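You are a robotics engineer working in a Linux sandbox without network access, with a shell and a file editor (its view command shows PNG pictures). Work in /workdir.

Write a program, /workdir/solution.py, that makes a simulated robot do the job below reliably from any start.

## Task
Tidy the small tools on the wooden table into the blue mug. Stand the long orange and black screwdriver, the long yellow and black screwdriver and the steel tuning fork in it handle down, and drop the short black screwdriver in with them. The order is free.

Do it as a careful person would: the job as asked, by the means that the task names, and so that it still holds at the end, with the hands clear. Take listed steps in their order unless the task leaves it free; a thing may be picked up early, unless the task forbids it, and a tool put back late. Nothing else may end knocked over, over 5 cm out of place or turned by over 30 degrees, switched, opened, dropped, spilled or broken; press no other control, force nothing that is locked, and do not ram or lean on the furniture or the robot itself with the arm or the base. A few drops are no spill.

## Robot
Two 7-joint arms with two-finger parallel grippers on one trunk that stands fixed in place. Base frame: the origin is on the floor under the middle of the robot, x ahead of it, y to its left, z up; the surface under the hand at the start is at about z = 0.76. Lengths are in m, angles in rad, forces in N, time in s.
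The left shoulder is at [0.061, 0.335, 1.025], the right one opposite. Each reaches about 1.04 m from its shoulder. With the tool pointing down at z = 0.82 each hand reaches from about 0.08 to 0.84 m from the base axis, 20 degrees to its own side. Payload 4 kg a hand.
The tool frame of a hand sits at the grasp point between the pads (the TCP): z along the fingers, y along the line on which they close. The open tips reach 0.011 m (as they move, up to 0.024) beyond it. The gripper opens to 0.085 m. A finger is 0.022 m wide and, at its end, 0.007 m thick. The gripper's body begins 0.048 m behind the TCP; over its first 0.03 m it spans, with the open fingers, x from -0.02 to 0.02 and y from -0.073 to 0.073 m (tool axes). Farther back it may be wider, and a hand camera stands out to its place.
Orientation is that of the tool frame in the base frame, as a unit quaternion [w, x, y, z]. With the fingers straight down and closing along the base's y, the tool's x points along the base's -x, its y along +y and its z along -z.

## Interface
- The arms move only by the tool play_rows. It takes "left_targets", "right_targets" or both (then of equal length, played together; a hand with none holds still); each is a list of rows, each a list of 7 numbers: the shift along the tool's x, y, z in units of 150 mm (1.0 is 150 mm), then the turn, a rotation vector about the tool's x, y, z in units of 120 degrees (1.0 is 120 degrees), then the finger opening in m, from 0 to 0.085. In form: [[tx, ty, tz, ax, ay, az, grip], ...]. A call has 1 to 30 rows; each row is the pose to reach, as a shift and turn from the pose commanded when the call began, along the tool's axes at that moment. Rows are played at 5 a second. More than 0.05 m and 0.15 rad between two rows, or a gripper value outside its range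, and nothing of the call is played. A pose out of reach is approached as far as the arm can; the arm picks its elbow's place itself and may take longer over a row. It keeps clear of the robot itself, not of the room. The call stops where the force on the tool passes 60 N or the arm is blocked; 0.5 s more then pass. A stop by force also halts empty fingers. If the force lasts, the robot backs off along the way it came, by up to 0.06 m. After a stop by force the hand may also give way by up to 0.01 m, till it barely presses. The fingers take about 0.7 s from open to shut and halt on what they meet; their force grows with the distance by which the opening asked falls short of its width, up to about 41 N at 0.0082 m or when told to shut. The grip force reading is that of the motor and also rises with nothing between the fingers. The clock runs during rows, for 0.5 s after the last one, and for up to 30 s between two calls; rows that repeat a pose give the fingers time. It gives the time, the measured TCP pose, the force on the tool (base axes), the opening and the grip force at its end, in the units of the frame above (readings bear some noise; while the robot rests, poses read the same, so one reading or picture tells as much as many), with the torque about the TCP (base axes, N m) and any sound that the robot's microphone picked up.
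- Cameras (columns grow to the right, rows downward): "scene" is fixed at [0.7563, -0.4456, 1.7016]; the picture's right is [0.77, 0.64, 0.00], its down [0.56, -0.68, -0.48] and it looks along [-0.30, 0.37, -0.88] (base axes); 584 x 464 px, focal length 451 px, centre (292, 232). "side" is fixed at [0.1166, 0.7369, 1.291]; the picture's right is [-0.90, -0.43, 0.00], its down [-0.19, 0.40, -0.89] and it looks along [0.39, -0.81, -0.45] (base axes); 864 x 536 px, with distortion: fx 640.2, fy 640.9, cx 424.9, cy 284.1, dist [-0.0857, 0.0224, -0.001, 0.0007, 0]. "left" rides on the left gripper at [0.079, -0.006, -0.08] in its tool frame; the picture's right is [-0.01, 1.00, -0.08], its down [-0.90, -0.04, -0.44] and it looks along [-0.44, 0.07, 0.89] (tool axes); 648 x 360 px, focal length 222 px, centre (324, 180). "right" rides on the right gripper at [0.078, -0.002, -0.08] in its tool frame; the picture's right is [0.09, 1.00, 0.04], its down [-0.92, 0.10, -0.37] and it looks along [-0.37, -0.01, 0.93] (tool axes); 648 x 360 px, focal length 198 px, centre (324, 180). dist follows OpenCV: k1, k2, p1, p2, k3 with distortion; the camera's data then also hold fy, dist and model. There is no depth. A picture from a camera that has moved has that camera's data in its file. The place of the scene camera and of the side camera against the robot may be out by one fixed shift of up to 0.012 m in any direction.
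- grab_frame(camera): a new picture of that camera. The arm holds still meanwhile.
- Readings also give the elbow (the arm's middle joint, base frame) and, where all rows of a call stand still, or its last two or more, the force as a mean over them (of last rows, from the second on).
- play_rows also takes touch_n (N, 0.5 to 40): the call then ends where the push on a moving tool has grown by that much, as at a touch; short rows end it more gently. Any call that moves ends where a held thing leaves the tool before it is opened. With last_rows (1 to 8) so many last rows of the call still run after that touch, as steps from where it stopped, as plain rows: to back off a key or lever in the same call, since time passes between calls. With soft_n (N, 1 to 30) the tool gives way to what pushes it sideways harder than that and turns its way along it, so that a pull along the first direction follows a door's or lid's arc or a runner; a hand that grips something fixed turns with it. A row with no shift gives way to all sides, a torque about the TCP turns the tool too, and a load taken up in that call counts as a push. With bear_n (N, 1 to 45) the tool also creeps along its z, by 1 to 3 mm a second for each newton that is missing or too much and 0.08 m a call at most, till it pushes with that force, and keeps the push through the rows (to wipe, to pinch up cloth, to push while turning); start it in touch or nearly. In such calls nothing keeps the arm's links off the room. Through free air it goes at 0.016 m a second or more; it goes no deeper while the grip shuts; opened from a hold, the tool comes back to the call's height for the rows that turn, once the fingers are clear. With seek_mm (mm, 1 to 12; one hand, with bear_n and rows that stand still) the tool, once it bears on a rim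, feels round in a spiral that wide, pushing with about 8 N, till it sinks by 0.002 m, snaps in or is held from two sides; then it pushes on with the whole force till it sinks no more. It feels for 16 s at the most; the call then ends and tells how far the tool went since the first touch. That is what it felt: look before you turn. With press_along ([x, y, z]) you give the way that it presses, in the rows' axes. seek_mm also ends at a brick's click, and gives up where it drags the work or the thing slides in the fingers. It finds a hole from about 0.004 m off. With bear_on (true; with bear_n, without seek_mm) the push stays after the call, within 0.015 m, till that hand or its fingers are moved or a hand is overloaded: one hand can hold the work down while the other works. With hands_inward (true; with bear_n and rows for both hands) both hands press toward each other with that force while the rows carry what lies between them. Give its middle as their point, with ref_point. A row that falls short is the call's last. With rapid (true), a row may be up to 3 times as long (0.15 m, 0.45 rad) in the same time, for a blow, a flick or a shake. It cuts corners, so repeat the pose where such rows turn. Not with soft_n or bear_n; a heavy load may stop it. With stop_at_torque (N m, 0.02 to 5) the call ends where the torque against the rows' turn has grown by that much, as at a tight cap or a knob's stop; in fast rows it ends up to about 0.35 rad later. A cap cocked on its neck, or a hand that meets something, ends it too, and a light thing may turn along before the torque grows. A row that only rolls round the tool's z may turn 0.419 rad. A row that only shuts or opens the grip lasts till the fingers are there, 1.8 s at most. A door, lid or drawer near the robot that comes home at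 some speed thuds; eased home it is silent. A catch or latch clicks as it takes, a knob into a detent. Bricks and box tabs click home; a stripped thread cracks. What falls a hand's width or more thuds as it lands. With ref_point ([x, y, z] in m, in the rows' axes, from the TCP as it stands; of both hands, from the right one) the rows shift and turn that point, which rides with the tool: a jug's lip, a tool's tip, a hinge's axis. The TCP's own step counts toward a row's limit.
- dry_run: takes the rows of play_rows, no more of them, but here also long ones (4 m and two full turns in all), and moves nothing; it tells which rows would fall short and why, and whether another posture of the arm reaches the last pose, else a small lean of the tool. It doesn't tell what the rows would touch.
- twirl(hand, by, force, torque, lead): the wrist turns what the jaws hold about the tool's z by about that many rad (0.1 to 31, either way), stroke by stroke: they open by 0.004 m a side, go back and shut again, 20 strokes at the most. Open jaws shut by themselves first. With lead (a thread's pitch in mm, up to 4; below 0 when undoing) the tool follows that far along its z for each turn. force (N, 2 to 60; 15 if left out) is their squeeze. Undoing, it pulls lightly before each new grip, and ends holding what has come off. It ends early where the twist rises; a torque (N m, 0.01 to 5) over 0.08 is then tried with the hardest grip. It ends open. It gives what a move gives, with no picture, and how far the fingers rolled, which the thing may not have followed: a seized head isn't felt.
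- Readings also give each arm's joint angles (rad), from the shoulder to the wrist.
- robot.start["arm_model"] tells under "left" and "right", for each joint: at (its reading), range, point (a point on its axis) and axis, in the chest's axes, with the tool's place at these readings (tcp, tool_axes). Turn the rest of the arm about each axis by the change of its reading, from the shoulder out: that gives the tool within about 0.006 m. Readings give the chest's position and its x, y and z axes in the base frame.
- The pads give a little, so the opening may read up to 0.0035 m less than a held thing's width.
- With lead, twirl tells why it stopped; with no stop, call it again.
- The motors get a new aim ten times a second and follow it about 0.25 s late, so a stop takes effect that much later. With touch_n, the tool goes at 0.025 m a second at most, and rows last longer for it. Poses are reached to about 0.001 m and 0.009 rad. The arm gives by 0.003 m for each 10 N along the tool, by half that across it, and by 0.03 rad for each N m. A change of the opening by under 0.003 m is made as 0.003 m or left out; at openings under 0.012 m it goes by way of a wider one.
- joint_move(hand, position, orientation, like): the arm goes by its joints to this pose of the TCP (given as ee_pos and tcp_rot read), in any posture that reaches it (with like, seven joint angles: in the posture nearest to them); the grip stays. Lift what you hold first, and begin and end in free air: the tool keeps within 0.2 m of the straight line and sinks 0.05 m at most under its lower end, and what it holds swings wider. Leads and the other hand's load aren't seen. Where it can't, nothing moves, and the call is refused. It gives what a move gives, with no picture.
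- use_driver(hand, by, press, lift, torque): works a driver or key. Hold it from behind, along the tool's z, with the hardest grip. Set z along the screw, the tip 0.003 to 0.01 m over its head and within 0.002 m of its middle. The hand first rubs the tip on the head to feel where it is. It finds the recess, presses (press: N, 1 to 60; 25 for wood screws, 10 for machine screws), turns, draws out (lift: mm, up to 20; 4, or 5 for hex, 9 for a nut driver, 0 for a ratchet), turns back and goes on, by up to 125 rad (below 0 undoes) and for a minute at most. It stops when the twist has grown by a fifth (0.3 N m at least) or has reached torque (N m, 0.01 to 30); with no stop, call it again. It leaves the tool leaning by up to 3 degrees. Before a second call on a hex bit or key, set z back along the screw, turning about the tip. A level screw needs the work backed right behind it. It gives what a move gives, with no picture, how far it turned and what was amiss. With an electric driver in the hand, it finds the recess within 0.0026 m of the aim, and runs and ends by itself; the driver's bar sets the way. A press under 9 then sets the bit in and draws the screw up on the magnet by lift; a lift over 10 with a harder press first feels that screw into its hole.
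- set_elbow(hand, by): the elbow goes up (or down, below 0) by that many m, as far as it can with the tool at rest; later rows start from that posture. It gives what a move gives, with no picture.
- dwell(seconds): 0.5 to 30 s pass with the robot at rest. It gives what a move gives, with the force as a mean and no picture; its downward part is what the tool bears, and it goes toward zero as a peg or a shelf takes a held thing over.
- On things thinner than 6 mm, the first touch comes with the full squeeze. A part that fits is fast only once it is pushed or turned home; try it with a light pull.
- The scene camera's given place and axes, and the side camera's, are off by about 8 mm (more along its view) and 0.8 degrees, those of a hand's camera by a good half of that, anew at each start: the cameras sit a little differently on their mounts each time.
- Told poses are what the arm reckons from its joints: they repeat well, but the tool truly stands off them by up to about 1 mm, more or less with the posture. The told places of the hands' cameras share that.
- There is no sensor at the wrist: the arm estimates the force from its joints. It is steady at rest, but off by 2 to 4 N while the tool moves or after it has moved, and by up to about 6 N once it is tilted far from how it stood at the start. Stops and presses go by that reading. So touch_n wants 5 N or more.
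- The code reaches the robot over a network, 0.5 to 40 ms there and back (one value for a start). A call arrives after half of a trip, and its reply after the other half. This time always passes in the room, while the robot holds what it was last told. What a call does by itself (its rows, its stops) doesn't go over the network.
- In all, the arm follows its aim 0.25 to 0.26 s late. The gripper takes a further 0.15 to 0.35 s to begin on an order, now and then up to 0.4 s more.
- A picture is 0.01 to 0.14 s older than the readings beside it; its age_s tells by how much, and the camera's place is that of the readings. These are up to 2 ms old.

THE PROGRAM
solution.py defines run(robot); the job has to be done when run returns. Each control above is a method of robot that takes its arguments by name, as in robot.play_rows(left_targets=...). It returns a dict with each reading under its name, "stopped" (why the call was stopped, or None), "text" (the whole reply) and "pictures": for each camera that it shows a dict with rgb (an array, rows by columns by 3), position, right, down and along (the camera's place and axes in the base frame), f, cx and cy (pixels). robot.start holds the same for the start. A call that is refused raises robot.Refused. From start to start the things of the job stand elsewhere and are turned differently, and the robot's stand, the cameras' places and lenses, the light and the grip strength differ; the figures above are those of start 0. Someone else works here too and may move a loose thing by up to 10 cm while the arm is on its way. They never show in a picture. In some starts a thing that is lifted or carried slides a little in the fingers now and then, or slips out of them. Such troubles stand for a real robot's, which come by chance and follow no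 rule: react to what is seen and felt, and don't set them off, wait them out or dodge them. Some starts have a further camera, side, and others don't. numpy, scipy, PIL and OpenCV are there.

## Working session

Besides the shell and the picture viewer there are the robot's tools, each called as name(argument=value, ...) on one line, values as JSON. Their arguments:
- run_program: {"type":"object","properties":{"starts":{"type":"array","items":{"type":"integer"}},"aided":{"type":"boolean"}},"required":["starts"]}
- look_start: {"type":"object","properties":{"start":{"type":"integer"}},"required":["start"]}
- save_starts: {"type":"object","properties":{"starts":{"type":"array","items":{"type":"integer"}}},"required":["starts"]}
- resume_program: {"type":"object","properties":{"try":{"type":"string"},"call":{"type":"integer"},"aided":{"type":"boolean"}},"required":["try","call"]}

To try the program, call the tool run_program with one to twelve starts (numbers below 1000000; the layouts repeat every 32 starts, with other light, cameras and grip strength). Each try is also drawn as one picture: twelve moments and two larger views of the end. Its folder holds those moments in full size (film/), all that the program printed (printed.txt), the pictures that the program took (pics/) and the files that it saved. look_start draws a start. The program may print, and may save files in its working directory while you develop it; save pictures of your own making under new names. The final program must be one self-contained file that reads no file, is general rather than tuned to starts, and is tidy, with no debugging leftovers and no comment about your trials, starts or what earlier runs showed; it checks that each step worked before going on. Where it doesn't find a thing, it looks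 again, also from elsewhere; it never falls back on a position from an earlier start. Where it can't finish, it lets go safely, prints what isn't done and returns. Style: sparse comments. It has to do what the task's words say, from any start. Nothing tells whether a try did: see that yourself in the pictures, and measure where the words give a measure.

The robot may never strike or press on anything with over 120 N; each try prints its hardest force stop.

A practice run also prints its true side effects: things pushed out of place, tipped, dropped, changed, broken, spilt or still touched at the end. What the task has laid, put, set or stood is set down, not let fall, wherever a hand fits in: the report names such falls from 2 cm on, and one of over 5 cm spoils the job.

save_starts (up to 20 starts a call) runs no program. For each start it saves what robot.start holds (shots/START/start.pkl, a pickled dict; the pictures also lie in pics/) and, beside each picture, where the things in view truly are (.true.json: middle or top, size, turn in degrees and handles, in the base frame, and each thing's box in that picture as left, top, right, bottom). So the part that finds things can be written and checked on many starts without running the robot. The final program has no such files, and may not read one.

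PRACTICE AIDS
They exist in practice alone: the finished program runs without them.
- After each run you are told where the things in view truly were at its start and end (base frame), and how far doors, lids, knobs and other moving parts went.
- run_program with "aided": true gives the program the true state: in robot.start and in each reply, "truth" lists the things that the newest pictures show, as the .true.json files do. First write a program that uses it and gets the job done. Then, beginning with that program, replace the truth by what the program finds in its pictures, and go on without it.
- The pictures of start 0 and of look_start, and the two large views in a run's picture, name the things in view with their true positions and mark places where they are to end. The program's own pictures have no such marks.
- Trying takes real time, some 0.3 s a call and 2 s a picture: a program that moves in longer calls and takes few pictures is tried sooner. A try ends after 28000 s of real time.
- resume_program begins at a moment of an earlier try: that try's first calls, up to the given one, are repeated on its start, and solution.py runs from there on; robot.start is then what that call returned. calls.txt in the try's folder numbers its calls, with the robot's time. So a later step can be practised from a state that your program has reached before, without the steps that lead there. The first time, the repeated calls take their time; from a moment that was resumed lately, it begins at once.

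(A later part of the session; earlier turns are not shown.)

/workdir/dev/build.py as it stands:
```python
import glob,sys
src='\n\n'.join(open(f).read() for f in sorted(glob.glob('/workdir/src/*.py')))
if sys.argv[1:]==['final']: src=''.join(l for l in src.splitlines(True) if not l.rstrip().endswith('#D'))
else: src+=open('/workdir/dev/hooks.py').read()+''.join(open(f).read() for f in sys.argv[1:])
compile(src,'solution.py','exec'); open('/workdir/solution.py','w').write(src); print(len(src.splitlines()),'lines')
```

run_program(starts=[207,208], aided=true)

```text
start 207: the program ran to its end; ended at 1040 s after 515 calls; force stops 0; side effects: none; picture: runs/044_start207/film.png
truly, at the start (base frame, m): cross screwdriver middle [0.59, 0.194, 0.773], turned 122.0 degrees; mug middle [0.702, -0.054, 0.805], turned -54.0 degrees; flat screwdriver middle [0.732, -0.219, 0.773], turned 178.0 degrees; tuning fork middle [0.4, 0.112, 0.76], turned 180.0 degrees; stubby screwdriver middle [0.462, -0.022, 0.774], turned -67.0 degrees; kitchen scale middle [0.489, -0.323, 0.766], turned -90.0 degrees; kitchen scale tare button middle [0.403, -0.378, 0.776], slid to -0.0 (shut 0.0, open 0.002); trumpet middle [0.399, 0.539, 0.815], turned -107.0 degrees
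truly, at the end (base frame, m): cross screwdriver middle [0.699, -0.022, 0.867], turned 11.0 degrees; mug middle [0.702, -0.053, 0.805], turned -54.0 degrees; flat screwdriver middle [0.702, -0.054, 0.872], turned -1.0 degrees; tuning fork middle [0.674, -0.029, 0.819], turned 81.0 degrees; stubby screwdriver middle [0.678, -0.047, 0.83], turned -51.0 degrees; trumpet middle [0.399, 0.539, 0.815], turned -107.0 degrees; kitchen scale tare button middle [0.403, -0.378, 0.776], slid to -0.0 (shut 0.0, open 0.002); trumpet third valve middle [0.451, 0.519, 0.781], slid to -0.0 (shut 0.0, open 0.015); kitchen scale middle [0.489, -0.323, 0.766], turned -90.0 degrees; trumpet second valve middle [0.458, 0.542, 0.78], slid to -0.0 (shut 0.0, open 0.015)
truly, parts that move: kitchen scale tare button slides from 0 (shut) to 2 (open) mm: -0 at the start, -0 to -0 on the way, -0 at the end; trumpet third valve slides from 0 (shut) to 15 (open) mm: -0 at the start, -0 to -0 on the way, -0 at the end; trumpet second valve slides from 0 (shut) to 15 (open) mm: -0 at the start, -0 to -0 on the way, -0 at the end; trumpet first valve slides from 0 (shut) to 15 (open) mm: -0 at the start, -0 to -0 on the way, -0 at the end; trumpet case lid turns from 0 (shut) to 92 (open) degrees: -0 at the start, -0 to -0 on the way, -0 at the end

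start 208: the program ran to its end; ended at 556 s after 314 calls; force stops 0; side effects: none; picture: runs/044_start208/film.png
truly, at the start (base frame, m): cross screwdriver middle [0.717, -0.263, 0.765], turned -12.0 degrees; mug middle [0.656, 0.075, 0.797], turned 66.0 degrees; flat screwdriver middle [0.484, 0.266, 0.765], turned 2.0 degrees; tuning fork middle [0.479, 0.084, 0.753], turned 56.0 degrees; stubby screwdriver middle [0.294, 0.064, 0.766], turned -78.0 degrees; kitchen scale tare button middle [0.367, -0.326, 0.769], slid to -0.0 (shut 0.0, open 0.002); kitchen scale middle [0.442, -0.256, 0.759], turned -80.0 degrees
truly, at the end (base frame, m): cross screwdriver middle [0.641, 0.08, 0.858], turned 173.0 degrees; mug middle [0.653, 0.078, 0.797], turned 67.0 degrees; flat screwdriver middle [0.666, 0.053, 0.864], turned 26.0 degrees; tuning fork middle [0.62, 0.067, 0.818], turned -158.0 degrees; stubby screwdriver middle [0.63, 0.052, 0.822], turned 141.0 degrees; trumpet middle [0.427, 0.582, 0.808], turned -123.0 degrees; kitchen scale tare button middle [0.367, -0.326, 0.769], slid to -0.0 (shut 0.0, open 0.002); kitchen scale middle [0.442, -0.256, 0.759], turned -80.0 degrees
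truly, parts that move: kitchen scale tare button slides from 0 (shut) to 2 (open) mm: -0 at the start, -0 to -0 on the way, -0 at the end; trumpet third valve slides from 0 (shut) to 15 (open) mm: -0 at the start, -0 to -0 on the way, -0 at the end; trumpet second valve slides from 0 (shut) to 15 (open) mm: -0 at the start, -0 to -0 on the way, -0 at the end; trumpet case lid turns from 0 (shut) to 92 (open) degrees: -0 at the start, -0 to -0 on the way, -0 at the end
```

```bash
cd /workdir; python3 dev/build.py final; python3 dev/lint.py; awk 'length>120' solution.py; grep -nE "note\(|check\(|dump\(|report\(|DEV|truth|open\(|#D" solution.py; python3 -c "import solution; print('import ok')"; grep -n "#" solution.py; cp solution.py dev/solution_045.py
```

```text
1877 lines
undefined []
unused ['run', '__init__', '__call__', '_', '__matmul__']
unused attrs set()
import ok
102:# ---------------------------------------------------------------- the robot's shape
226:# ---------------------------------------------------------------- pictures
409:# ---------------------------------------------------------------- the things
560:    # A tool's shadow looks much like the tool, so try to both sides as well.
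609:# ---------------------------------------------------------------- the table and what is on it
687:    # The black slab could be taken for the short screwdriver, and its glossy edge for the fork.
761:                # Little is seen behind and beyond a box at the wall, so that counts as taken.
800:# ---------------------------------------------------------------- moving
1065:# ---------------------------------------------------------------- choosing grasps and places
1320:# ---------------------------------------------------------------- looking
1345:        # Little but the short one's butt shows, so that has to be black in every picture.
1547:# ---------------------------------------------------------------- the job
1661:        # Each step aside may drag the mug a little, so they are given up after two jams.
```

run_program(starts=[448,449,450,451,452,453,454,455,404,405,406,407])

```text
start 448: the program ran to its end; ended at 497 s after 254 calls; force stops 0; side effects: none; picture: runs/045_start448/film.png
truly, at the start (base frame, m): cross screwdriver middle [0.441, 0.273, 0.775], turned -16.0 degrees; mug middle [0.579, 0.101, 0.807], turned 21.0 degrees; flat screwdriver middle [0.775, -0.257, 0.775], turned 106.0 degrees; tuning fork middle [0.343, -0.081, 0.763], turned -85.0 degrees; stubby screwdriver middle [0.502, -0.011, 0.776], turned -169.0 degrees; kitchen scale tare button middle [0.46, -0.355, 0.779], slid to -0.0 (shut 0.0, open 0.002); kitchen scale middle [0.551, -0.308, 0.769], turned -95.0 degrees
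truly, at the end (base frame, m): cross screwdriver middle [0.543, 0.109, 0.869], turned 144.0 degrees; mug middle [0.574, 0.101, 0.807], turned 16.0 degrees; flat screwdriver middle [0.578, 0.094, 0.874], turned 50.0 degrees; tuning fork middle [0.574, 0.113, 0.827], turned -1.0 degrees; stubby screwdriver middle [0.542, 0.076, 0.822], turned -146.0 degrees; kitchen scale tare button middle [0.46, -0.355, 0.779], slid to -0.0 (shut 0.0, open 0.002); trumpet middle [0.537, 0.59, 0.818], turned -85.0 degrees
truly, parts that move: kitchen scale tare button slides from 0 (shut) to 2 (open) mm: -0 at the start, -0 to -0 on the way, -0 at the end; trumpet third valve slides from 0 (shut) to 15 (open) mm: -0 at the start, -0 to -0 on the way, -0 at the end; trumpet second valve slides from 0 (shut) to 15 (open) mm: -0 at the start, -0 to -0 on the way, -0 at the end; trumpet first valve slides from 0 (shut) to 15 (open) mm: -0 at the start, -0 to -0 on the way, -0 at the end; trumpet case lid turns from 0 (shut) to 92 (open) degrees: -0 at the start, -0 to -0 on the way, -0 at the end

start 449: the program ran to its end; ended at 474 s after 249 calls; force stops 0; side effects: none; picture: runs/045_start449/film.png
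truly, at the start (base frame, m): cross screwdriver middle [0.516, 0.131, 0.77], turned -160.0 degrees; mug middle [0.714, 0.154, 0.803], turned 141.0 degrees; flat screwdriver middle [0.828, -0.099, 0.771], turned 66.0 degrees; tuning fork middle [0.399, 0.043, 0.758], turned -162.0 degrees; stubby screwdriver middle [0.356, -0.057, 0.772], turned -16.0 degrees; trumpet middle [0.411, 0.481, 0.813], turned -86.0 degrees; kitchen scale tare button middle [0.384, -0.258, 0.774], slid to -0.0 (shut 0.0, open 0.002); kitchen scale middle [0.463, -0.193, 0.764], turned -83.0 degrees; trumpet third valve middle [0.466, 0.48, 0.779], slid to -0.0 (shut 0.0, open 0.015)
truly, at the end (base frame, m): cross screwdriver middle [0.725, 0.163, 0.864], turned 144.0 degrees; mug middle [0.714, 0.154, 0.803], turned 141.0 degrees; flat screwdriver middle [0.745, 0.129, 0.868], turned 10.0 degrees; tuning fork middle [0.754, 0.146, 0.823], turned -20.0 degrees; stubby screwdriver middle [0.703, 0.138, 0.815], turned 177.0 degrees; trumpet middle [0.411, 0.481, 0.813], turned -86.0 degrees; kitchen scale tare button middle [0.384, -0.258, 0.774], slid to -0.0 (shut 0.0, open 0.002); trumpet third valve middle [0.466, 0.48, 0.779], slid to -0.0 (shut 0.0, open 0.015)
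truly, parts that move: kitchen scale tare button slides from 0 (shut) to 2 (open) mm: -0 at the start, -0 to -0 on the way, -0 at the end; trumpet third valve slides from 0 (shut) to 15 (open) mm: -0 at the start, -0 to -0 on the way, -0 at the end; trumpet second valve slides from 0 (shut) to 15 (open) mm: -0 at the start, -0 to -0 on the way, -0 at the end; trumpet first valve slides from 0 (shut) to 15 (open) mm: -0 at the start, -0 to -0 on the way, -0 at the end; trumpet case lid turns from 0 (shut) to 92 (open) degrees: -0 at the start, -0 to -0 on the way, -0 at the end

start 450: the program ran to its end; ended at 378 s after 207 calls; force stops 0; side effects: none; picture: runs/045_start450/film.png
truly, at the start (base frame, m): cross screwdriver middle [0.49, 0.159, 0.771], turned 41.0 degrees; mug middle [0.827, -0.037, 0.803], turned -135.0 degrees; flat screwdriver middle [0.717, -0.155, 0.771], turned 170.0 degrees; tuning fork middle [0.587, 0.037, 0.758], turned 168.0 degrees; stubby screwdriver middle [0.526, -0.135, 0.772], turned 100.0 degrees; kitchen scale tare button middle [0.516, -0.341, 0.774], slid to -0.0 (shut 0.0, open 0.002); kitchen scale middle [0.603, -0.286, 0.764], turned -90.0 degrees
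truly, at the end (base frame, m): cross screwdriver middle [0.845, -0.01, 0.864], turned 152.0 degrees; mug middle [0.829, -0.041, 0.803], turned -130.0 degrees; flat screwdriver middle [0.85, -0.049, 0.869], turned -22.0 degrees; tuning fork middle [0.869, -0.026, 0.823], turned 2.0 degrees; stubby screwdriver middle [0.818, -0.02, 0.822], turned 125.0 degrees; trumpet middle [0.526, 0.599, 0.814], turned -109.0 degrees; kitchen scale tare button middle [0.516, -0.341, 0.774], slid to -0.0 (shut 0.0, open 0.002)
truly, parts that move: kitchen scale tare button slides from 0 (shut) to 2 (open) mm: -0 at the start, -0 to -0 on the way, -0 at the end; trumpet third valve slides from 0 (shut) to 15 (open) mm: -0 at the start, -0 to -0 on the way, -0 at the end; trumpet second valve slides from 0 (shut) to 15 (open) mm: -0 at the start, -0 to -0 on the way, -0 at the end; trumpet first valve slides from 0 (shut) to 15 (open) mm: -0 at the start, -0 to -0 on the way, -0 at the end; trumpet case lid turns from 0 (shut) to 92 (open) degrees: -0 at the start, -0 to -0 on the way, -0 at the end

start 451: the program ran to its end; ended at 351 s after 187 calls; force stops 0; side effects: none; picture: runs/045_start451/film.png
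truly, at the start (base frame, m): cross screwdriver middle [0.366, 0.061, 0.773], turned -17.0 degrees; mug middle [0.568, 0.096, 0.805], turned -10.0 degrees; flat screwdriver middle [0.743, -0.168, 0.773], turned -43.0 degrees; tuning fork middle [0.28, 0.18, 0.76], turned 126.0 degrees; stubby screwdriver middle [0.362, -0.102, 0.774], turned 106.0 degrees; kitchen scale middle [0.446, -0.323, 0.766], turned -90.0 degrees; kitchen scale tare button middle [0.36, -0.378, 0.777], slid to -0.0 (shut 0.0, open 0.002); trumpet middle [0.403, 0.605, 0.816], turned -71.0 degrees
truly, at the end (base frame, m): cross screwdriver middle [0.529, 0.109, 0.866], turned -125.0 degrees; mug middle [0.561, 0.096, 0.805], turned -16.0 degrees; flat screwdriver middle [0.564, 0.107, 0.872], turned 71.0 degrees; tuning fork middle [0.553, 0.127, 0.825], turned 66.0 degrees; stubby screwdriver middle [0.536, 0.078, 0.816], turned -111.0 degrees; kitchen scale tare button middle [0.36, -0.378, 0.777], slid to -0.0 (shut 0.0, open 0.002); trumpet middle [0.403, 0.605, 0.816], turned -71.0 degrees; kitchen scale middle [0.446, -0.323, 0.766], turned -90.0 degrees
truly, parts that move: kitchen scale tare button slides from 0 (shut) to 2 (open) mm: -0 at the start, -0 to -0 on the way, -0 at the end; trumpet third valve slides from 0 (shut) to 15 (open) mm: -0 at the start, -0 to -0 on the way, -0 at the end; trumpet case lid turns from 0 (shut) to 92 (open) degrees: -0 at the start, -0 to -0 on the way, -0 at the end; trumpet second valve slides from 0 (shut) to 15 (open) mm: -0 at the start, -0 to -0 on the way, -0 at the end; trumpet first valve slides from 0 (shut) to 15 (open) mm: -0 at the start, -0 to -0 on the way, -0 at the end

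start 452: the program ran to its end; ended at 398 s after 227 calls; force stops 0; side effects: none; picture: runs/045_start452/film.png
truly, at the start (base frame, m): cross screwdriver middle [0.431, 0.151, 0.784], turned 5.0 degrees; mug middle [0.639, -0.042, 0.817], turned 45.0 degrees; flat screwdriver middle [0.682, -0.191, 0.785], turned 166.0 degrees; tuning fork middle [0.327, -0.033, 0.772], turned 141.0 degrees; stubby screwdriver middle [0.344, -0.161, 0.786], turned 169.0 degrees; kitchen scale middle [0.45, -0.295, 0.778], turned -39.0 degrees; kitchen scale tare button middle [0.439, -0.397, 0.788], slid to -0.0 (shut 0.0, open 0.002)
truly, at the end (base frame, m): cross screwdriver middle [0.626, -0.036, 0.878], turned 160.0 degrees; mug middle [0.639, -0.041, 0.817], turned 45.0 degrees; flat screwdriver middle [0.642, -0.068, 0.883], turned 5.0 degrees; tuning fork middle [0.652, -0.053, 0.837], turned 3.0 degrees; stubby screwdriver middle [0.609, -0.059, 0.83], turned 146.0 degrees; kitchen scale tare button middle [0.439, -0.397, 0.788], slid to -0.0 (shut 0.0, open 0.002); kitchen scale middle [0.45, -0.295, 0.778], turned -39.0 degrees; trumpet middle [0.487, 0.6, 0.827], turned -83.0 degrees
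truly, parts that move: kitchen scale tare button slides from 0 (shut) to 2 (open) mm: -0 at the start, -0 to -0 on the way, -0 at the end; trumpet third valve slides from 0 (shut) to 15 (open) mm: -0 at the start, -0 to -0 on the way, -0 at the end; trumpet second valve slides from 0 (shut) to 15 (open) mm: -0 at the start, -0 to -0 on the way, -0 at the end; trumpet case lid turns from 0 (shut) to 92 (open) degrees: -0 at the start, -0 to -0 on the way, -0 at the end

start 453: the program ran to its end; ended at 415 s after 221 calls; force stops 0; side effects: none; picture: runs/045_start453/film.png
truly, at the start (base frame, m): cross screwdriver middle [0.6, 0.118, 0.776], turned -125.0 degrees; mug middle [0.84, -0.113, 0.808], turned -28.0 degrees; flat screwdriver middle [0.881, 0.038, 0.776], turned 29.0 degrees; tuning fork middle [0.534, -0.11, 0.763], turned -171.0 degrees; stubby screwdriver middle [0.523, -0.025, 0.777], turned 156.0 degrees; trumpet middle [0.696, 0.592, 0.819], turned -92.0 degrees
truly, at the end (base frame, m): cross screwdriver middle [0.835, -0.086, 0.869], turned 143.0 degrees; mug middle [0.841, -0.111, 0.808], turned -32.0 degrees; flat screwdriver middle [0.834, -0.124, 0.874], turned -32.0 degrees; tuning fork middle [0.851, -0.11, 0.828], turned -25.0 degrees; stubby screwdriver middle [0.801, -0.095, 0.823], turned 157.0 degrees; kitchen scale tare button middle [0.484, -0.358, 0.78], slid to -0.0 (shut 0.0, open 0.002)
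truly, parts that move: kitchen scale tare button slides from 0 (shut) to 2 (open) mm: -0 at the start, -0 to -0 on the way, -0 at the end

start 454: the program ran to its end; ended at 673 s after 389 calls; force stops 0; side effects: none; picture: runs/045_start454/film.png
truly, at the start (base frame, m): cross screwdriver middle [0.308, 0.162, 0.781], turned -45.0 degrees; mug middle [0.573, 0.188, 0.813], turned 90.0 degrees; flat screwdriver middle [0.67, -0.16, 0.781], turned -163.0 degrees; tuning fork middle [0.362, -0.026, 0.768], turned -127.0 degrees; stubby screwdriver middle [0.486, -0.138, 0.782], turned 102.0 degrees; trumpet middle [0.382, 0.54, 0.823], turned -66.0 degrees; kitchen scale middle [0.424, -0.331, 0.774], turned -66.0 degrees
truly, at the end (base frame, m): cross screwdriver middle [0.559, 0.18, 0.874], turned -41.0 degrees; mug middle [0.569, 0.187, 0.813], turned 96.0 degrees; flat screwdriver middle [0.594, 0.161, 0.876], turned 19.0 degrees; tuning fork middle [0.588, 0.186, 0.829], turned -30.0 degrees; stubby screwdriver middle [0.555, 0.153, 0.849], turned -140.0 degrees; trumpet middle [0.382, 0.54, 0.823], turned -66.0 degrees; kitchen scale tare button middle [0.368, -0.416, 0.784], slid to -0.0 (shut 0.0, open 0.002); kitchen scale middle [0.424, -0.331, 0.774], turned -66.0 degrees
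truly, parts that move: kitchen scale tare button slides from 0 (shut) to 2 (open) mm: -0 at the start, -0 to -0 on the way, -0 at the end; trumpet third valve slides from 0 (shut) to 15 (open) mm: -0 at the start, -0 to -0 on the way, -0 at the end; trumpet second valve slides from 0 (shut) to 15 (open) mm: -0 at the start, -0 to -0 on the way, -0 at the end; trumpet first valve slides from 0 (shut) to 15 (open) mm: -0 at the start, -0 to -0 on the way, -0 at the end; trumpet case lid turns from 0 (shut) to 92 (open) degrees: -0 at the start, -0 to -0 on the way, -0 at the end
Not done: the short screwdriver is not down in the mug (it sits too high).

start 455: the program ran to its end; ended at 556 s after 295 calls; force stops 0; side effects: none; picture: runs/045_start455/film.png
truly, at the start (base frame, m): cross screwdriver middle [0.525, 0.153, 0.778], turned 152.0 degrees; mug middle [0.718, 0.033, 0.81], turned 142.0 degrees; flat screwdriver middle [0.487, 0.035, 0.778], turned 165.0 degrees; tuning fork middle [0.222, 0.018, 0.766], turned -95.0 degrees; stubby screwdriver middle [0.222, -0.242, 0.779], turned 73.0 degrees; kitchen scale middle [0.388, -0.285, 0.772], turned -87.0 degrees; kitchen scale tare button middle [0.305, -0.344, 0.782], slid to -0.0 (shut 0.0, open 0.002)
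truly, at the end (base frame, m): cross screwdriver middle [0.738, 0.04, 0.872], turned 158.0 degrees; mug middle [0.719, 0.034, 0.81], turned 142.0 degrees; flat screwdriver middle [0.747, 0.007, 0.877], turned -4.0 degrees; tuning fork middle [0.76, 0.024, 0.831], turned -4.0 degrees; stubby screwdriver middle [0.717, 0.02, 0.817], turned -80.0 degrees; trumpet middle [0.448, 0.492, 0.821], turned -104.0 degrees; kitchen scale tare button middle [0.305, -0.344, 0.782], slid to -0.0 (shut 0.0, open 0.002); kitchen scale middle [0.388, -0.285, 0.772], turned -87.0 degrees; trumpet third valve middle [0.501, 0.474, 0.786], slid to -0.0 (shut 0.0, open 0.015); trumpet second valve middle [0.507, 0.498, 0.786], slid to -0.0 (shut 0.0, open 0.015)
truly, parts that move: kitchen scale tare button slides from 0 (shut) to 2 (open) mm: -0 at the start, -0 to -0 on the way, -0 at the end; trumpet third valve slides from 0 (shut) to 15 (open) mm: -0 at the start, -0 to -0 on the way, -0 at the end; trumpet second valve slides from 0 (shut) to 15 (open) mm: -0 at the start, -0 to -0 on the way, -0 at the end; trumpet first valve slides from 0 (shut) to 15 (open) mm: -0 at the start, -0 to -0 on the way, -0 at the end; trumpet case lid turns from 0 (shut) to 92 (open) degrees: -0 at the start, -0 to -0 on the way, -0 at the end

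start 404: the program ran to its end; ended at 412 s after 213 calls; force stops 0; side effects: none; picture: runs/045_start404/film.png
truly, at the start (base frame, m): cross screwdriver middle [0.603, 0.134, 0.776], turned -11.0 degrees; mug middle [0.758, 0.011, 0.808], turned 72.0 degrees; flat screwdriver middle [0.812, -0.128, 0.776], turned 26.0 degrees; tuning fork middle [0.599, 0.036, 0.763], turned 13.0 degrees; stubby screwdriver middle [0.34, -0.045, 0.777], turned 34.0 degrees; kitchen scale middle [0.507, -0.286, 0.769], turned -88.0 degrees; kitchen scale tare button middle [0.423, -0.345, 0.779], slid to -0.0 (shut 0.0, open 0.002); trumpet middle [0.467, 0.456, 0.818], turned -93.0 degrees
truly, at the end (base frame, m): cross screwdriver middle [0.76, 0.012, 0.869], turned 147.0 degrees; mug middle [0.758, 0.013, 0.808], turned 73.0 degrees; flat screwdriver middle [0.763, -0.024, 0.874], turned -22.0 degrees; tuning fork middle [0.779, -0.011, 0.828], turned -17.0 degrees; stubby screwdriver middle [0.73, 0.005, 0.823], turned 114.0 degrees; trumpet middle [0.467, 0.456, 0.818], turned -93.0 degrees; kitchen scale tare button middle [0.423, -0.345, 0.779], slid to -0.0 (shut 0.0, open 0.002); trumpet third valve middle [0.523, 0.449, 0.784], slid to -0.0 (shut 0.0, open 0.015); kitchen scale middle [0.507, -0.286, 0.769], turned -88.0 degrees; trumpet second valve middle [0.524, 0.474, 0.783], slid to -0.0 (shut 0.0, open 0.015)
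truly, parts that move: kitchen scale tare button slides from 0 (shut) to 2 (open) mm: -0 at the start, -0 to -0 on the way, -0 at the end; trumpet third valve slides from 0 (shut) to 15 (open) mm: -0 at the start, -0 to -0 on the way, -0 at the end; trumpet second valve slides from 0 (shut) to 15 (open) mm: -0 at the start, -0 to -0 on the way, -0 at the end; trumpet first valve slides from 0 (shut) to 15 (open) mm: -0 at the start, -0 to -0 on the way, -0 at the end; trumpet case lid turns from 0 (shut) to 92 (open) degrees: -0 at the start, -0 to -0 on the way, -0 at the end

start 405: the program ran to its end; ended at 382 s after 208 calls; force stops 0; side effects: none; picture: runs/045_start405/film.png
truly, at the start (base frame, m): cross screwdriver middle [0.57, 0.282, 0.775], turned -173.0 degrees; mug middle [0.791, 0.164, 0.808], turned 117.0 degrees; flat screwdriver middle [0.826, -0.084, 0.776], turned 18.0 degrees; tuning fork middle [0.441, 0.006, 0.763], turned 75.0 degrees; stubby screwdriver middle [0.352, -0.24, 0.777], turned 172.0 degrees; kitchen scale tare button middle [0.516, -0.339, 0.779], slid to -0.0 (shut 0.0, open 0.002); kitchen scale middle [0.602, -0.284, 0.769], turned -90.0 degrees; trumpet middle [0.483, 0.579, 0.818], turned -74.0 degrees
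truly, at the end (base frame, m): cross screwdriver middle [0.796, 0.167, 0.869], turned 171.0 degrees; mug middle [0.792, 0.165, 0.808], turned 118.0 degrees; flat screwdriver middle [0.817, 0.135, 0.874], turned 14.0 degrees; tuning fork middle [0.826, 0.158, 0.828], turned 15.0 degrees; stubby screwdriver middle [0.777, 0.144, 0.821], turned 150.0 degrees; trumpet middle [0.483, 0.579, 0.818], turned -74.0 degrees; kitchen scale tare button middle [0.516, -0.339, 0.779], slid to -0.0 (shut 0.0, open 0.002)
truly, parts that move: kitchen scale tare button slides from 0 (shut) to 2 (open) mm: -0 at the start, -0 to -0 on the way, -0 at the end; trumpet third valve slides from 0 (shut) to 15 (open) mm: -0 at the start, -0 to -0 on the way, -0 at the end; trumpet second valve slides from 0 (shut) to 15 (open) mm: -0 at the start, -0 to -0 on the way, -0 at the end; trumpet case lid turns from 0 (shut) to 92 (open) degrees: -0 at the start, -0 to -0 on the way, -0 at the end; trumpet first valve slides from 0 (shut) to 15 (open) mm: -0 at the start, -0 to -0 on the way, -0 at the end

start 406: the program ran to its end; ended at 355 s after 193 calls; force stops 0; side effects: none; picture: runs/045_start406/film.png
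truly, at the start (base frame, m): cross screwdriver middle [0.644, 0.043, 0.785], turned 6.0 degrees; mug middle [0.771, 0.161, 0.817], turned 119.0 degrees; flat screwdriver middle [0.872, -0.162, 0.785], turned 98.0 degrees; tuning fork middle [0.463, 0.143, 0.773], turned -7.0 degrees; stubby screwdriver middle [0.417, -0.035, 0.786], turned -127.0 degrees
truly, at the end (base frame, m): cross screwdriver middle [0.786, 0.164, 0.879], turned -135.0 degrees; mug middle [0.771, 0.164, 0.817], turned 119.0 degrees; flat screwdriver middle [0.794, 0.129, 0.884], turned -8.0 degrees; tuning fork middle [0.809, 0.152, 0.838], turned -28.0 degrees; stubby screwdriver middle [0.757, 0.151, 0.828], turned 168.0 degrees; trumpet middle [0.513, 0.499, 0.828], turned -81.0 degrees; kitchen scale tare button middle [0.492, -0.369, 0.789], slid to -0.0 (shut 0.0, open 0.002)
truly, parts that move: kitchen scale tare button slides from 0 (shut) to 2 (open) mm: -0 at the start, -0 to -0 on the way, -0 at the end; trumpet third valve slides from 0 (shut) to 15 (open) mm: -0 at the start, -0 to -0 on the way, -0 at the end; trumpet second valve slides from 0 (shut) to 15 (open) mm: -0 at the start, -0 to -0 on the way, -0 at the end; trumpet first valve slides from 0 (shut) to 15 (open) mm: -0 at the start, -0 to -0 on the way, -0 at the end; trumpet case lid turns from 0 (shut) to 92 (open) degrees: -0 at the start, -0 to -0 on the way, -0 at the end

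start 407: the program ran to its end; ended at 736 s after 412 calls; force stops 0; side effects: none; picture: runs/045_start407/film.png
truly, at the start (base frame, m): cross screwdriver middle [0.45, 0.162, 0.767], turned -130.0 degrees; mug middle [0.564, -0.015, 0.799], turned 84.0 degrees; flat screwdriver middle [0.801, -0.175, 0.767], turned -6.0 degrees; tuning fork middle [0.593, 0.236, 0.754], turned -53.0 degrees; stubby screwdriver middle [0.391, -0.193, 0.768], turned 66.0 degrees; trumpet middle [0.525, 0.562, 0.809], turned -104.0 degrees; kitchen scale tare button middle [0.554, -0.353, 0.77], slid to -0.0 (shut 0.0, open 0.002)
truly, at the end (base frame, m): cross screwdriver middle [0.556, -0.013, 0.86], turned 174.0 degrees; mug middle [0.563, -0.014, 0.799], turned 75.0 degrees; flat screwdriver middle [0.574, -0.045, 0.865], turned 3.0 degrees; tuning fork middle [0.532, -0.03, 0.819], turned -148.0 degrees; stubby screwdriver middle [0.543, -0.039, 0.83], turned 140.0 degrees; trumpet middle [0.525, 0.562, 0.809], turned -104.0 degrees
truly, parts that move: kitchen scale tare button slides from 0 (shut) to 2 (open) mm: -0 at the start, -0 to -0 on the way, -0 at the end; trumpet third valve slides from 0 (shut) to 15 (open) mm: -0 at the start, -0 to -0 on the way, -0 at the end; trumpet second valve slides from 0 (shut) to 15 (open) mm: -0 at the start, -0 to -0 on the way, -0 at the end; trumpet first valve slides from 0 (shut) to 15 (open) mm: -0 at the start, -0 to -0 on the way, -0 at the end; trumpet case lid turns from 0 (shut) to 92 (open) degrees: -0 at the start, -0 to -0 on the way, -0 at the end
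Not done: the short screwdriver is not down in the mug (it sits too high).
```

View /workdir/runs/045_start454/film.png

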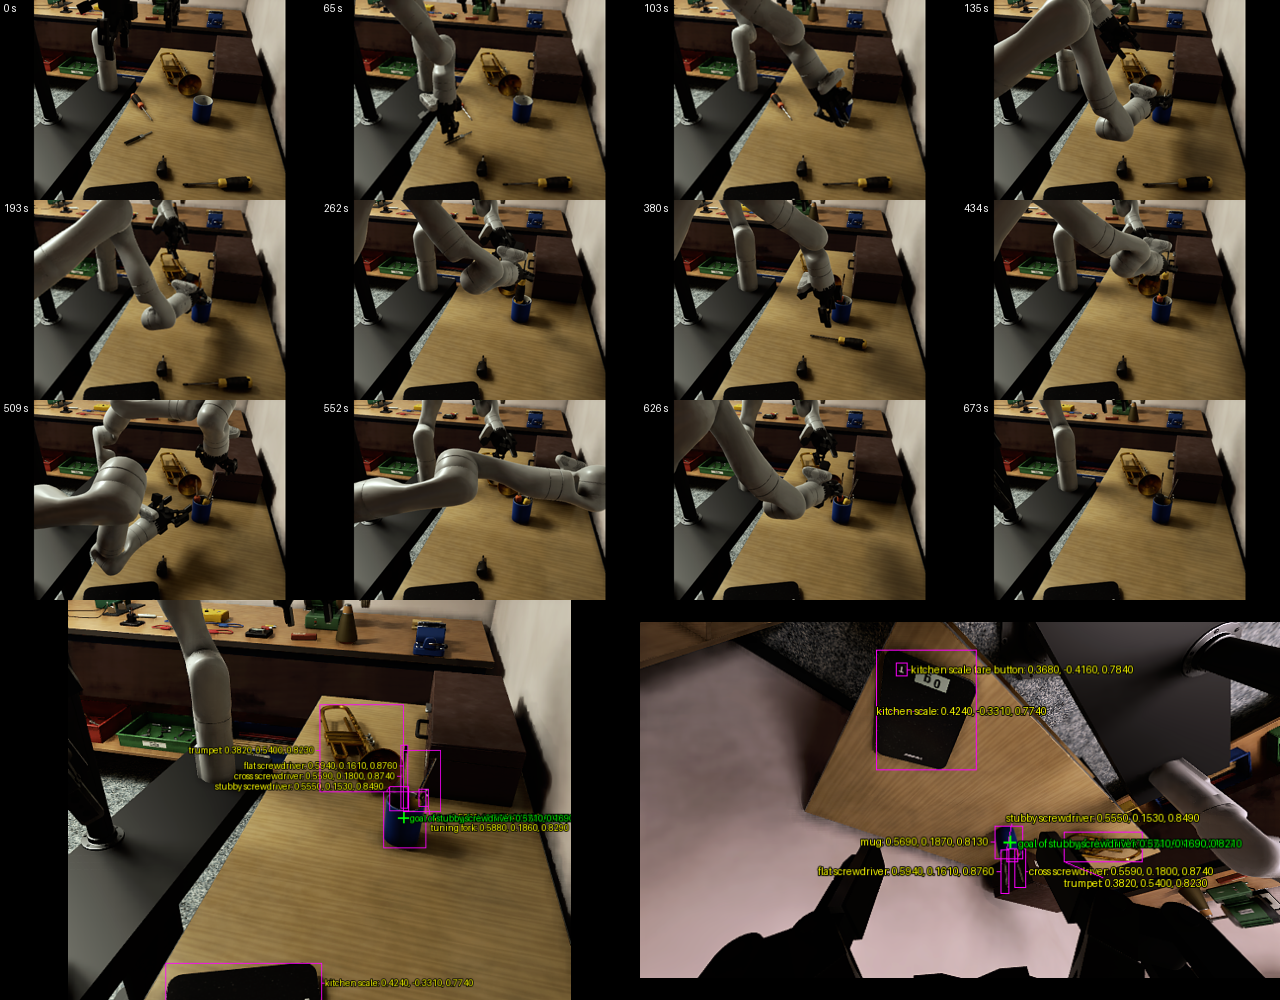

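View /workdir/runs/045_start407/film.png

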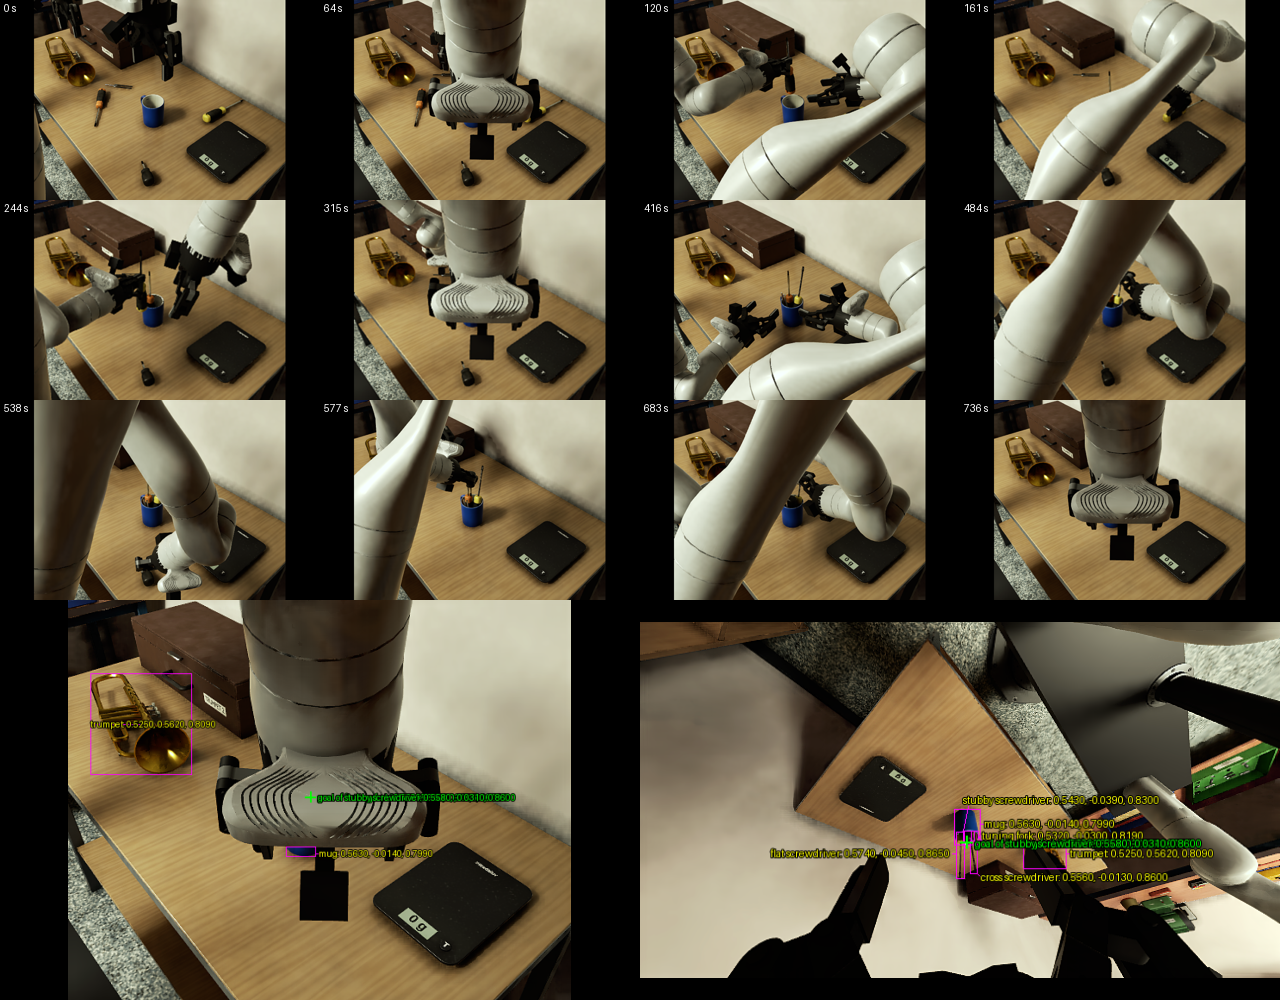

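```bash
cd /workdir; cat dev/mugfilm.py; head -30 runs/045_start454/calls.txt | cut -c1-200; grep -n -i "stop\|left the" runs/045_start454/calls.txt | cut -c1-220 | head -40; echo; grep -n -i "stop\|left the" runs/045_start407/calls.txt | cut -c1-220 | head -40; cat dev/hooks.py
```

```text
import cv2,sys,json,glob,numpy as np
d=sys.argv[1]; c=np.array(eval(sys.argv[2]),float); lo,hi=map(int,sys.argv[3:5]); ims=[]; S=int(sys.argv[5]) if sys.argv[5:] else 170
F=sorted(glob.glob(f'/workdir/runs/{d}/pics/*.json')); N=[f.split('/')[-1][:-5] for f in F]
for k,(f,n) in enumerate(zip(F,N)):
    i=int(n[:3]); cam=n[4:]
    trio=(cam=='left' and f'{i+1:03d}_right' in N and f'{i+2:03d}_scene' in N) or (cam=='right' and f'{i-1:03d}_left' in N and f'{i+1:03d}_scene' in N)
    if not trio or not lo<=i<=hi: continue
    m=json.load(open(f)); m=m.get('camera',m) if isinstance(m.get('camera'),dict) else m
    q=np.array([m['right'],m['down'],m['along']])@(c-m['position'])
    if q[2]<.03 or np.linalg.norm(q)>.45: continue
    u=q[:2]/q[2]*m['f']+[m['cx'],m['cy']]; h=.085*m['f']/q[2]; z=S/2/h
    im=cv2.imread(f[:-4]+'png'); im=(255*(im/255.)**.65).astype(np.uint8)
    im=cv2.warpAffine(im,np.array([[z,0,-(u[0]-h)*z],[0,z,-(u[1]-h)*z]]),(S,S),flags=cv2.INTER_CUBIC)
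    cv2.putText(im,n[:5],(2,12),0,.45,(0,255,255)); ims.append(im)
C=1400//S//2*2
while len(ims)%C: ims.append(ims[0]*0)
cv2.imwrite('/tmp/m.png',np.vstack([np.hstack(ims[i:i+C]) for i in range(0,len(ims),C)])); print(len(ims))
1 2.1 s play_rows
2 2.1 s grab_frame
3 2.2 s grab_frame
4 2.2 s grab_frame
5 5.0 s play_rows
6 5.0 s grab_frame
7 5.1 s grab_frame
8 8.0 s play_rows
9 8.0 s grab_frame
10 8.1 s grab_frame
11 11.4 s play_rows
12 11.5 s grab_frame
13 11.5 s grab_frame
14 14.3 s play_rows
15 14.3 s grab_frame
16 14.3 s grab_frame
17 47.5 s joint_move
18 50.6 s joint_move
19 54.8 s joint_move
20 59.0 s joint_move
21 59.9 s play_rows
22 59.9 s grab_frame
23 60.0 s grab_frame
24 61.8 s play_rows
25 65.1 s play_rows
26 65.1 s grab_frame
27 66.0 s play_rows
28 68.8 s play_rows
29 69.5 s play_rows
30 69.5 s grab_frame


import pickle, time, io, traceback
np.set_printoptions(precision=4, suppress=True, linewidth=250, legacy='1.25')
TN = {'orange screwdriver': 'cross screwdriver', 'yellow screwdriver': 'flat screwdriver', 'short screwdriver': 'stubby screwdriver', 'tuning fork': 'tuning fork', 'mug': 'mug'}
DEV = dict(truth={}, t=0, calls=0, n=0, log=None)
class Spy:
    def __init__(s, r):
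        s.r, s.start, s.Refused = r, r.start, r.Refused; s.see(r.start)
    def see(s, o):
        t = o.get('truth') or []
        for x in (t['things'] if isinstance(t, dict) else t): DEV['truth'][x['name']] = x
        DEV['t'] = o.get('t', DEV['t'])
        for c, p in (o.get('pictures') or {}).items(): DEV.setdefault('ids', {})[id(p['rgb'])] = f"{DEV['calls']:03d}_{c}"
    def __getattr__(s, name):
        def call(**kw):
            DEV['calls'] += 1
            try: o = getattr(s.r, name)(**kw)
            except s.Refused as e:
                note('REFUSED', name, str(e)[:150]); raise
            s.see(o)
            if o.get('stopped') and 'as much as was asked' not in o['stopped']: note('STOPPED', name, o['stopped'][:70], [(o[h + '_width'], o[h + '_finger_force'], o[h + '_ee_pos']) for h in HANDS])
            for l in o.get('text', '').split('\n'):
                if 'sound' in l.lower() or 'heard' in l.lower(): note('SOUND', l[:150])
            return o
        return call
def note(*a):
    if DEV['log'] is None: print(*a)
    else: print(f"[{DEV['calls']} {DEV['t']:.0f}s]", *a, file=DEV['log'], flush=True)
def true_mug():
    t = DEV['truth']['mug']; c = np.array(t['centre']) - 0.0178 * heading(rad(t['yaw'])); c[2] = t['foot_top_z'][0]; return c
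def check(tag, job, shape, found, views, guess):
    out = [tag, shape.name[:6], 'q %.2f seen %.2f' % (found.quality, found.seen), 'd', (guess.inverse()(found.pose.p) * 1000).round().astype(int), np.degrees(rotvec(guess.R.T @ found.pose.R)).round().astype(int)]
    t = DEV['truth'].get(TN[shape.name])
    if t:
        if shape is MUG: out += ['ERR', ((found.pose.p - true_mug()) * 1000).round(1)]
        elif shape is FORK: out += ['ERR', ((shape.middle(found.pose) - t['centre']) * 1000).round(1)]
        elif 'handles' in t: out += ['H', (found.pose.inverse()(np.array(t['handles'][0])) * 1000).round().astype(int)]
    if tag == 'standing': out += ['AT', ((found.pose(np.outer([.016, .09], Z)) - job.space.mug) @ frame(Z, DEV['job'].way) * 1000).round().astype(int).tolist()]
    DEV['n'] += 1; note(f"#{DEV['n']}", *out)
    if DEV['log']:
        with open('checks.pkl', 'ab') as f:
            pickle.dump(dict(n=DEV['n'], tag=tag, shape=shape.name, guess=tuple(guess), found=(tuple(found.pose), found.quality, found.seen), mug=job.space.mug, truth=dict(DEV['truth']),
                views=[v.ident for v in views], standing={s.name: tuple(p) for s, p in job.space.standing.items()}, hands={h: tuple(job.body.pose(h)) for h in HANDS}), f)
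def report(job):
    T = DEV['truth']
    if 'mug' not in T: return
    m, R = true_mug(), frame(Z, job.way); out = ['  TRUE mug', ((m - DEV.setdefault('m0', m)) * 1000).round(), T['mug']['tilt']]
    f = lambda p: ((np.array(p) - m) @ R * 1000).round().astype(int)
    for k, t in T.items():
        if k in TN.values() and k != 'mug' and norm(level(t['centre'] - m)) < 0.07:
            out += ['|', k[:4], *([f(t['handles'][0])] if 'handles' in t else []), f(t['centre']), t['tilt']]
    note(*out)
def dump(tag, job):
    job = DEV['job'] = job if hasattr(job, 'way') else DEV['job']
    s = job.space
    d = dict(tag=tag, state={k: v for k, v in job.body.state.items() if k != 'pictures'}, start={k: v for k, v in job.body.robot.start.items() if k != 'pictures'}, offsets={k: tuple(v) for k, v in job.body.offsets.items()}, woods=job.body.woods,
             mounts={k: tuple(v) for k, v in job.scout.mounts.items()}, table=s.table.__dict__, mug=s.mug, handle=s.handle, way=job.way, gap=dict(job.body.gap), calls=DEV['calls'],
             lying={k.name: tuple(v) for k, v in s.lying.items()}, standing={k.name: tuple(v) for k, v in s.standing.items()}, held={h: (k.name, tuple(v)) for h, (k, v) in s.held.items()},
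             solid=np.packbits(s.clutter.room == 0, axis=2), corner=s.clutter.cells[0, 0, 0], truth=dict(DEV['truth']))
    if DEV['log']:
        with open('states.pkl', 'ab') as f: pickle.dump(d, f)
    if tag == 'survey': note('survey: table', round(s.table.z, 4), 'way', np.degrees(bearing(job.way)).round(), 'mug', s.mug)
_init = View.__init__
def _spy_init(self, camera, picture, balls, offset):
    _init(self, camera, picture, balls, offset); self.ident = DEV.get('ids', {}).get(id(picture['rgb']))
    if DEV['log']:
        with open('views.pkl', 'ab') as f: pickle.dump((self.ident, camera, {k: v for k, v in picture.items() if k != 'rgb'}, cv2.imencode('.png', picture['rgb'])[1], balls), f)
View.__init__ = _spy_init
_run = run
def run(robot):
    DEV['log'] = open('log.txt', 'w')
    try: _run(Spy(robot))
    except Exception: note(traceback.format_exc()); print(traceback.format_exc()[-100:])
    if 'job' in DEV: dump('end', DEV['job'])
    import resource; note('end', resource.getrusage(0).ru_maxrss >> 10, 'MB', round(time.process_time()), 'cpu')
```

```bash
cd /workdir; python3 dev/build.py
```

```text
1977 lines
```

run_program(starts=[454,407], aided=true)

```text
start 454: the program ran to its end; ended at 462 s after 275 calls; force stops 0; side effects: none; picture: runs/046_start454/film.png
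truly, at the start (base frame, m): cross screwdriver middle [0.308, 0.162, 0.781], turned -45.0 degrees; mug middle [0.573, 0.188, 0.813], turned 90.0 degrees; flat screwdriver middle [0.67, -0.16, 0.781], turned -163.0 degrees; tuning fork middle [0.362, -0.026, 0.768], turned -127.0 degrees; stubby screwdriver middle [0.486, -0.138, 0.782], turned 102.0 degrees; trumpet middle [0.382, 0.54, 0.823], turned -66.0 degrees; kitchen scale middle [0.424, -0.331, 0.774], turned -66.0 degrees
truly, at the end (base frame, m): cross screwdriver middle [0.556, 0.19, 0.874], turned 96.0 degrees; mug middle [0.569, 0.191, 0.813], turned 91.0 degrees; flat screwdriver middle [0.593, 0.175, 0.879], turned 47.0 degrees; tuning fork middle [0.575, 0.2, 0.833], turned 69.0 degrees; stubby screwdriver middle [0.555, 0.155, 0.83], turned -167.0 degrees; trumpet middle [0.382, 0.54, 0.823], turned -66.0 degrees; kitchen scale tare button middle [0.368, -0.416, 0.784], slid to -0.0 (shut 0.0, open 0.002); kitchen scale middle [0.424, -0.331, 0.774], turned -66.0 degrees
truly, parts that move: kitchen scale tare button slides from 0 (shut) to 2 (open) mm: -0 at the start, -0 to -0 on the way, -0 at the end; trumpet third valve slides from 0 (shut) to 15 (open) mm: -0 at the start, -0 to -0 on the way, -0 at the end; trumpet second valve slides from 0 (shut) to 15 (open) mm: -0 at the start, -0 to -0 on the way, -0 at the end; trumpet first valve slides from 0 (shut) to 15 (open) mm: -0 at the start, -0 to -0 on the way, -0 at the end; trumpet case lid turns from 0 (shut) to 92 (open) degrees: -0 at the start, -0 to -0 on the way, -0 at the end

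start 407: the program ran to its end; ended at 433 s after 226 calls; force stops 0; side effects: none; picture: runs/046_start407/film.png
truly, at the start (base frame, m): cross screwdriver middle [0.45, 0.162, 0.767], turned -130.0 degrees; mug middle [0.564, -0.015, 0.799], turned 84.0 degrees; flat screwdriver middle [0.801, -0.175, 0.767], turned -6.0 degrees; tuning fork middle [0.593, 0.236, 0.754], turned -53.0 degrees; stubby screwdriver middle [0.391, -0.193, 0.768], turned 66.0 degrees; trumpet middle [0.525, 0.562, 0.809], turned -104.0 degrees; kitchen scale tare button middle [0.554, -0.353, 0.77], slid to -0.0 (shut 0.0, open 0.002)
truly, at the end (base frame, m): cross screwdriver middle [0.558, -0.013, 0.86], turned 175.0 degrees; mug middle [0.564, -0.013, 0.799], turned 84.0 degrees; flat screwdriver middle [0.577, -0.044, 0.865], turned 2.0 degrees; tuning fork middle [0.587, -0.022, 0.819], turned 19.0 degrees; stubby screwdriver middle [0.54, -0.041, 0.807], turned -151.0 degrees; trumpet middle [0.525, 0.562, 0.809], turned -104.0 degrees
truly, parts that move: kitchen scale tare button slides from 0 (shut) to 2 (open) mm: -0 at the start, -0 to -0 on the way, -0 at the end; trumpet third valve slides from 0 (shut) to 15 (open) mm: -0 at the start, -0 to -0 on the way, -0 at the end; trumpet second valve slides from 0 (shut) to 15 (open) mm: -0 at the start, -0 to -0 on the way, -0 at the end; trumpet first valve slides from 0 (shut) to 15 (open) mm: -0 at the start, -0 to -0 on the way, -0 at the end; trumpet case lid turns from 0 (shut) to 92 (open) degrees: -0 at the start, -0 to -0 on the way, -0 at the end
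```

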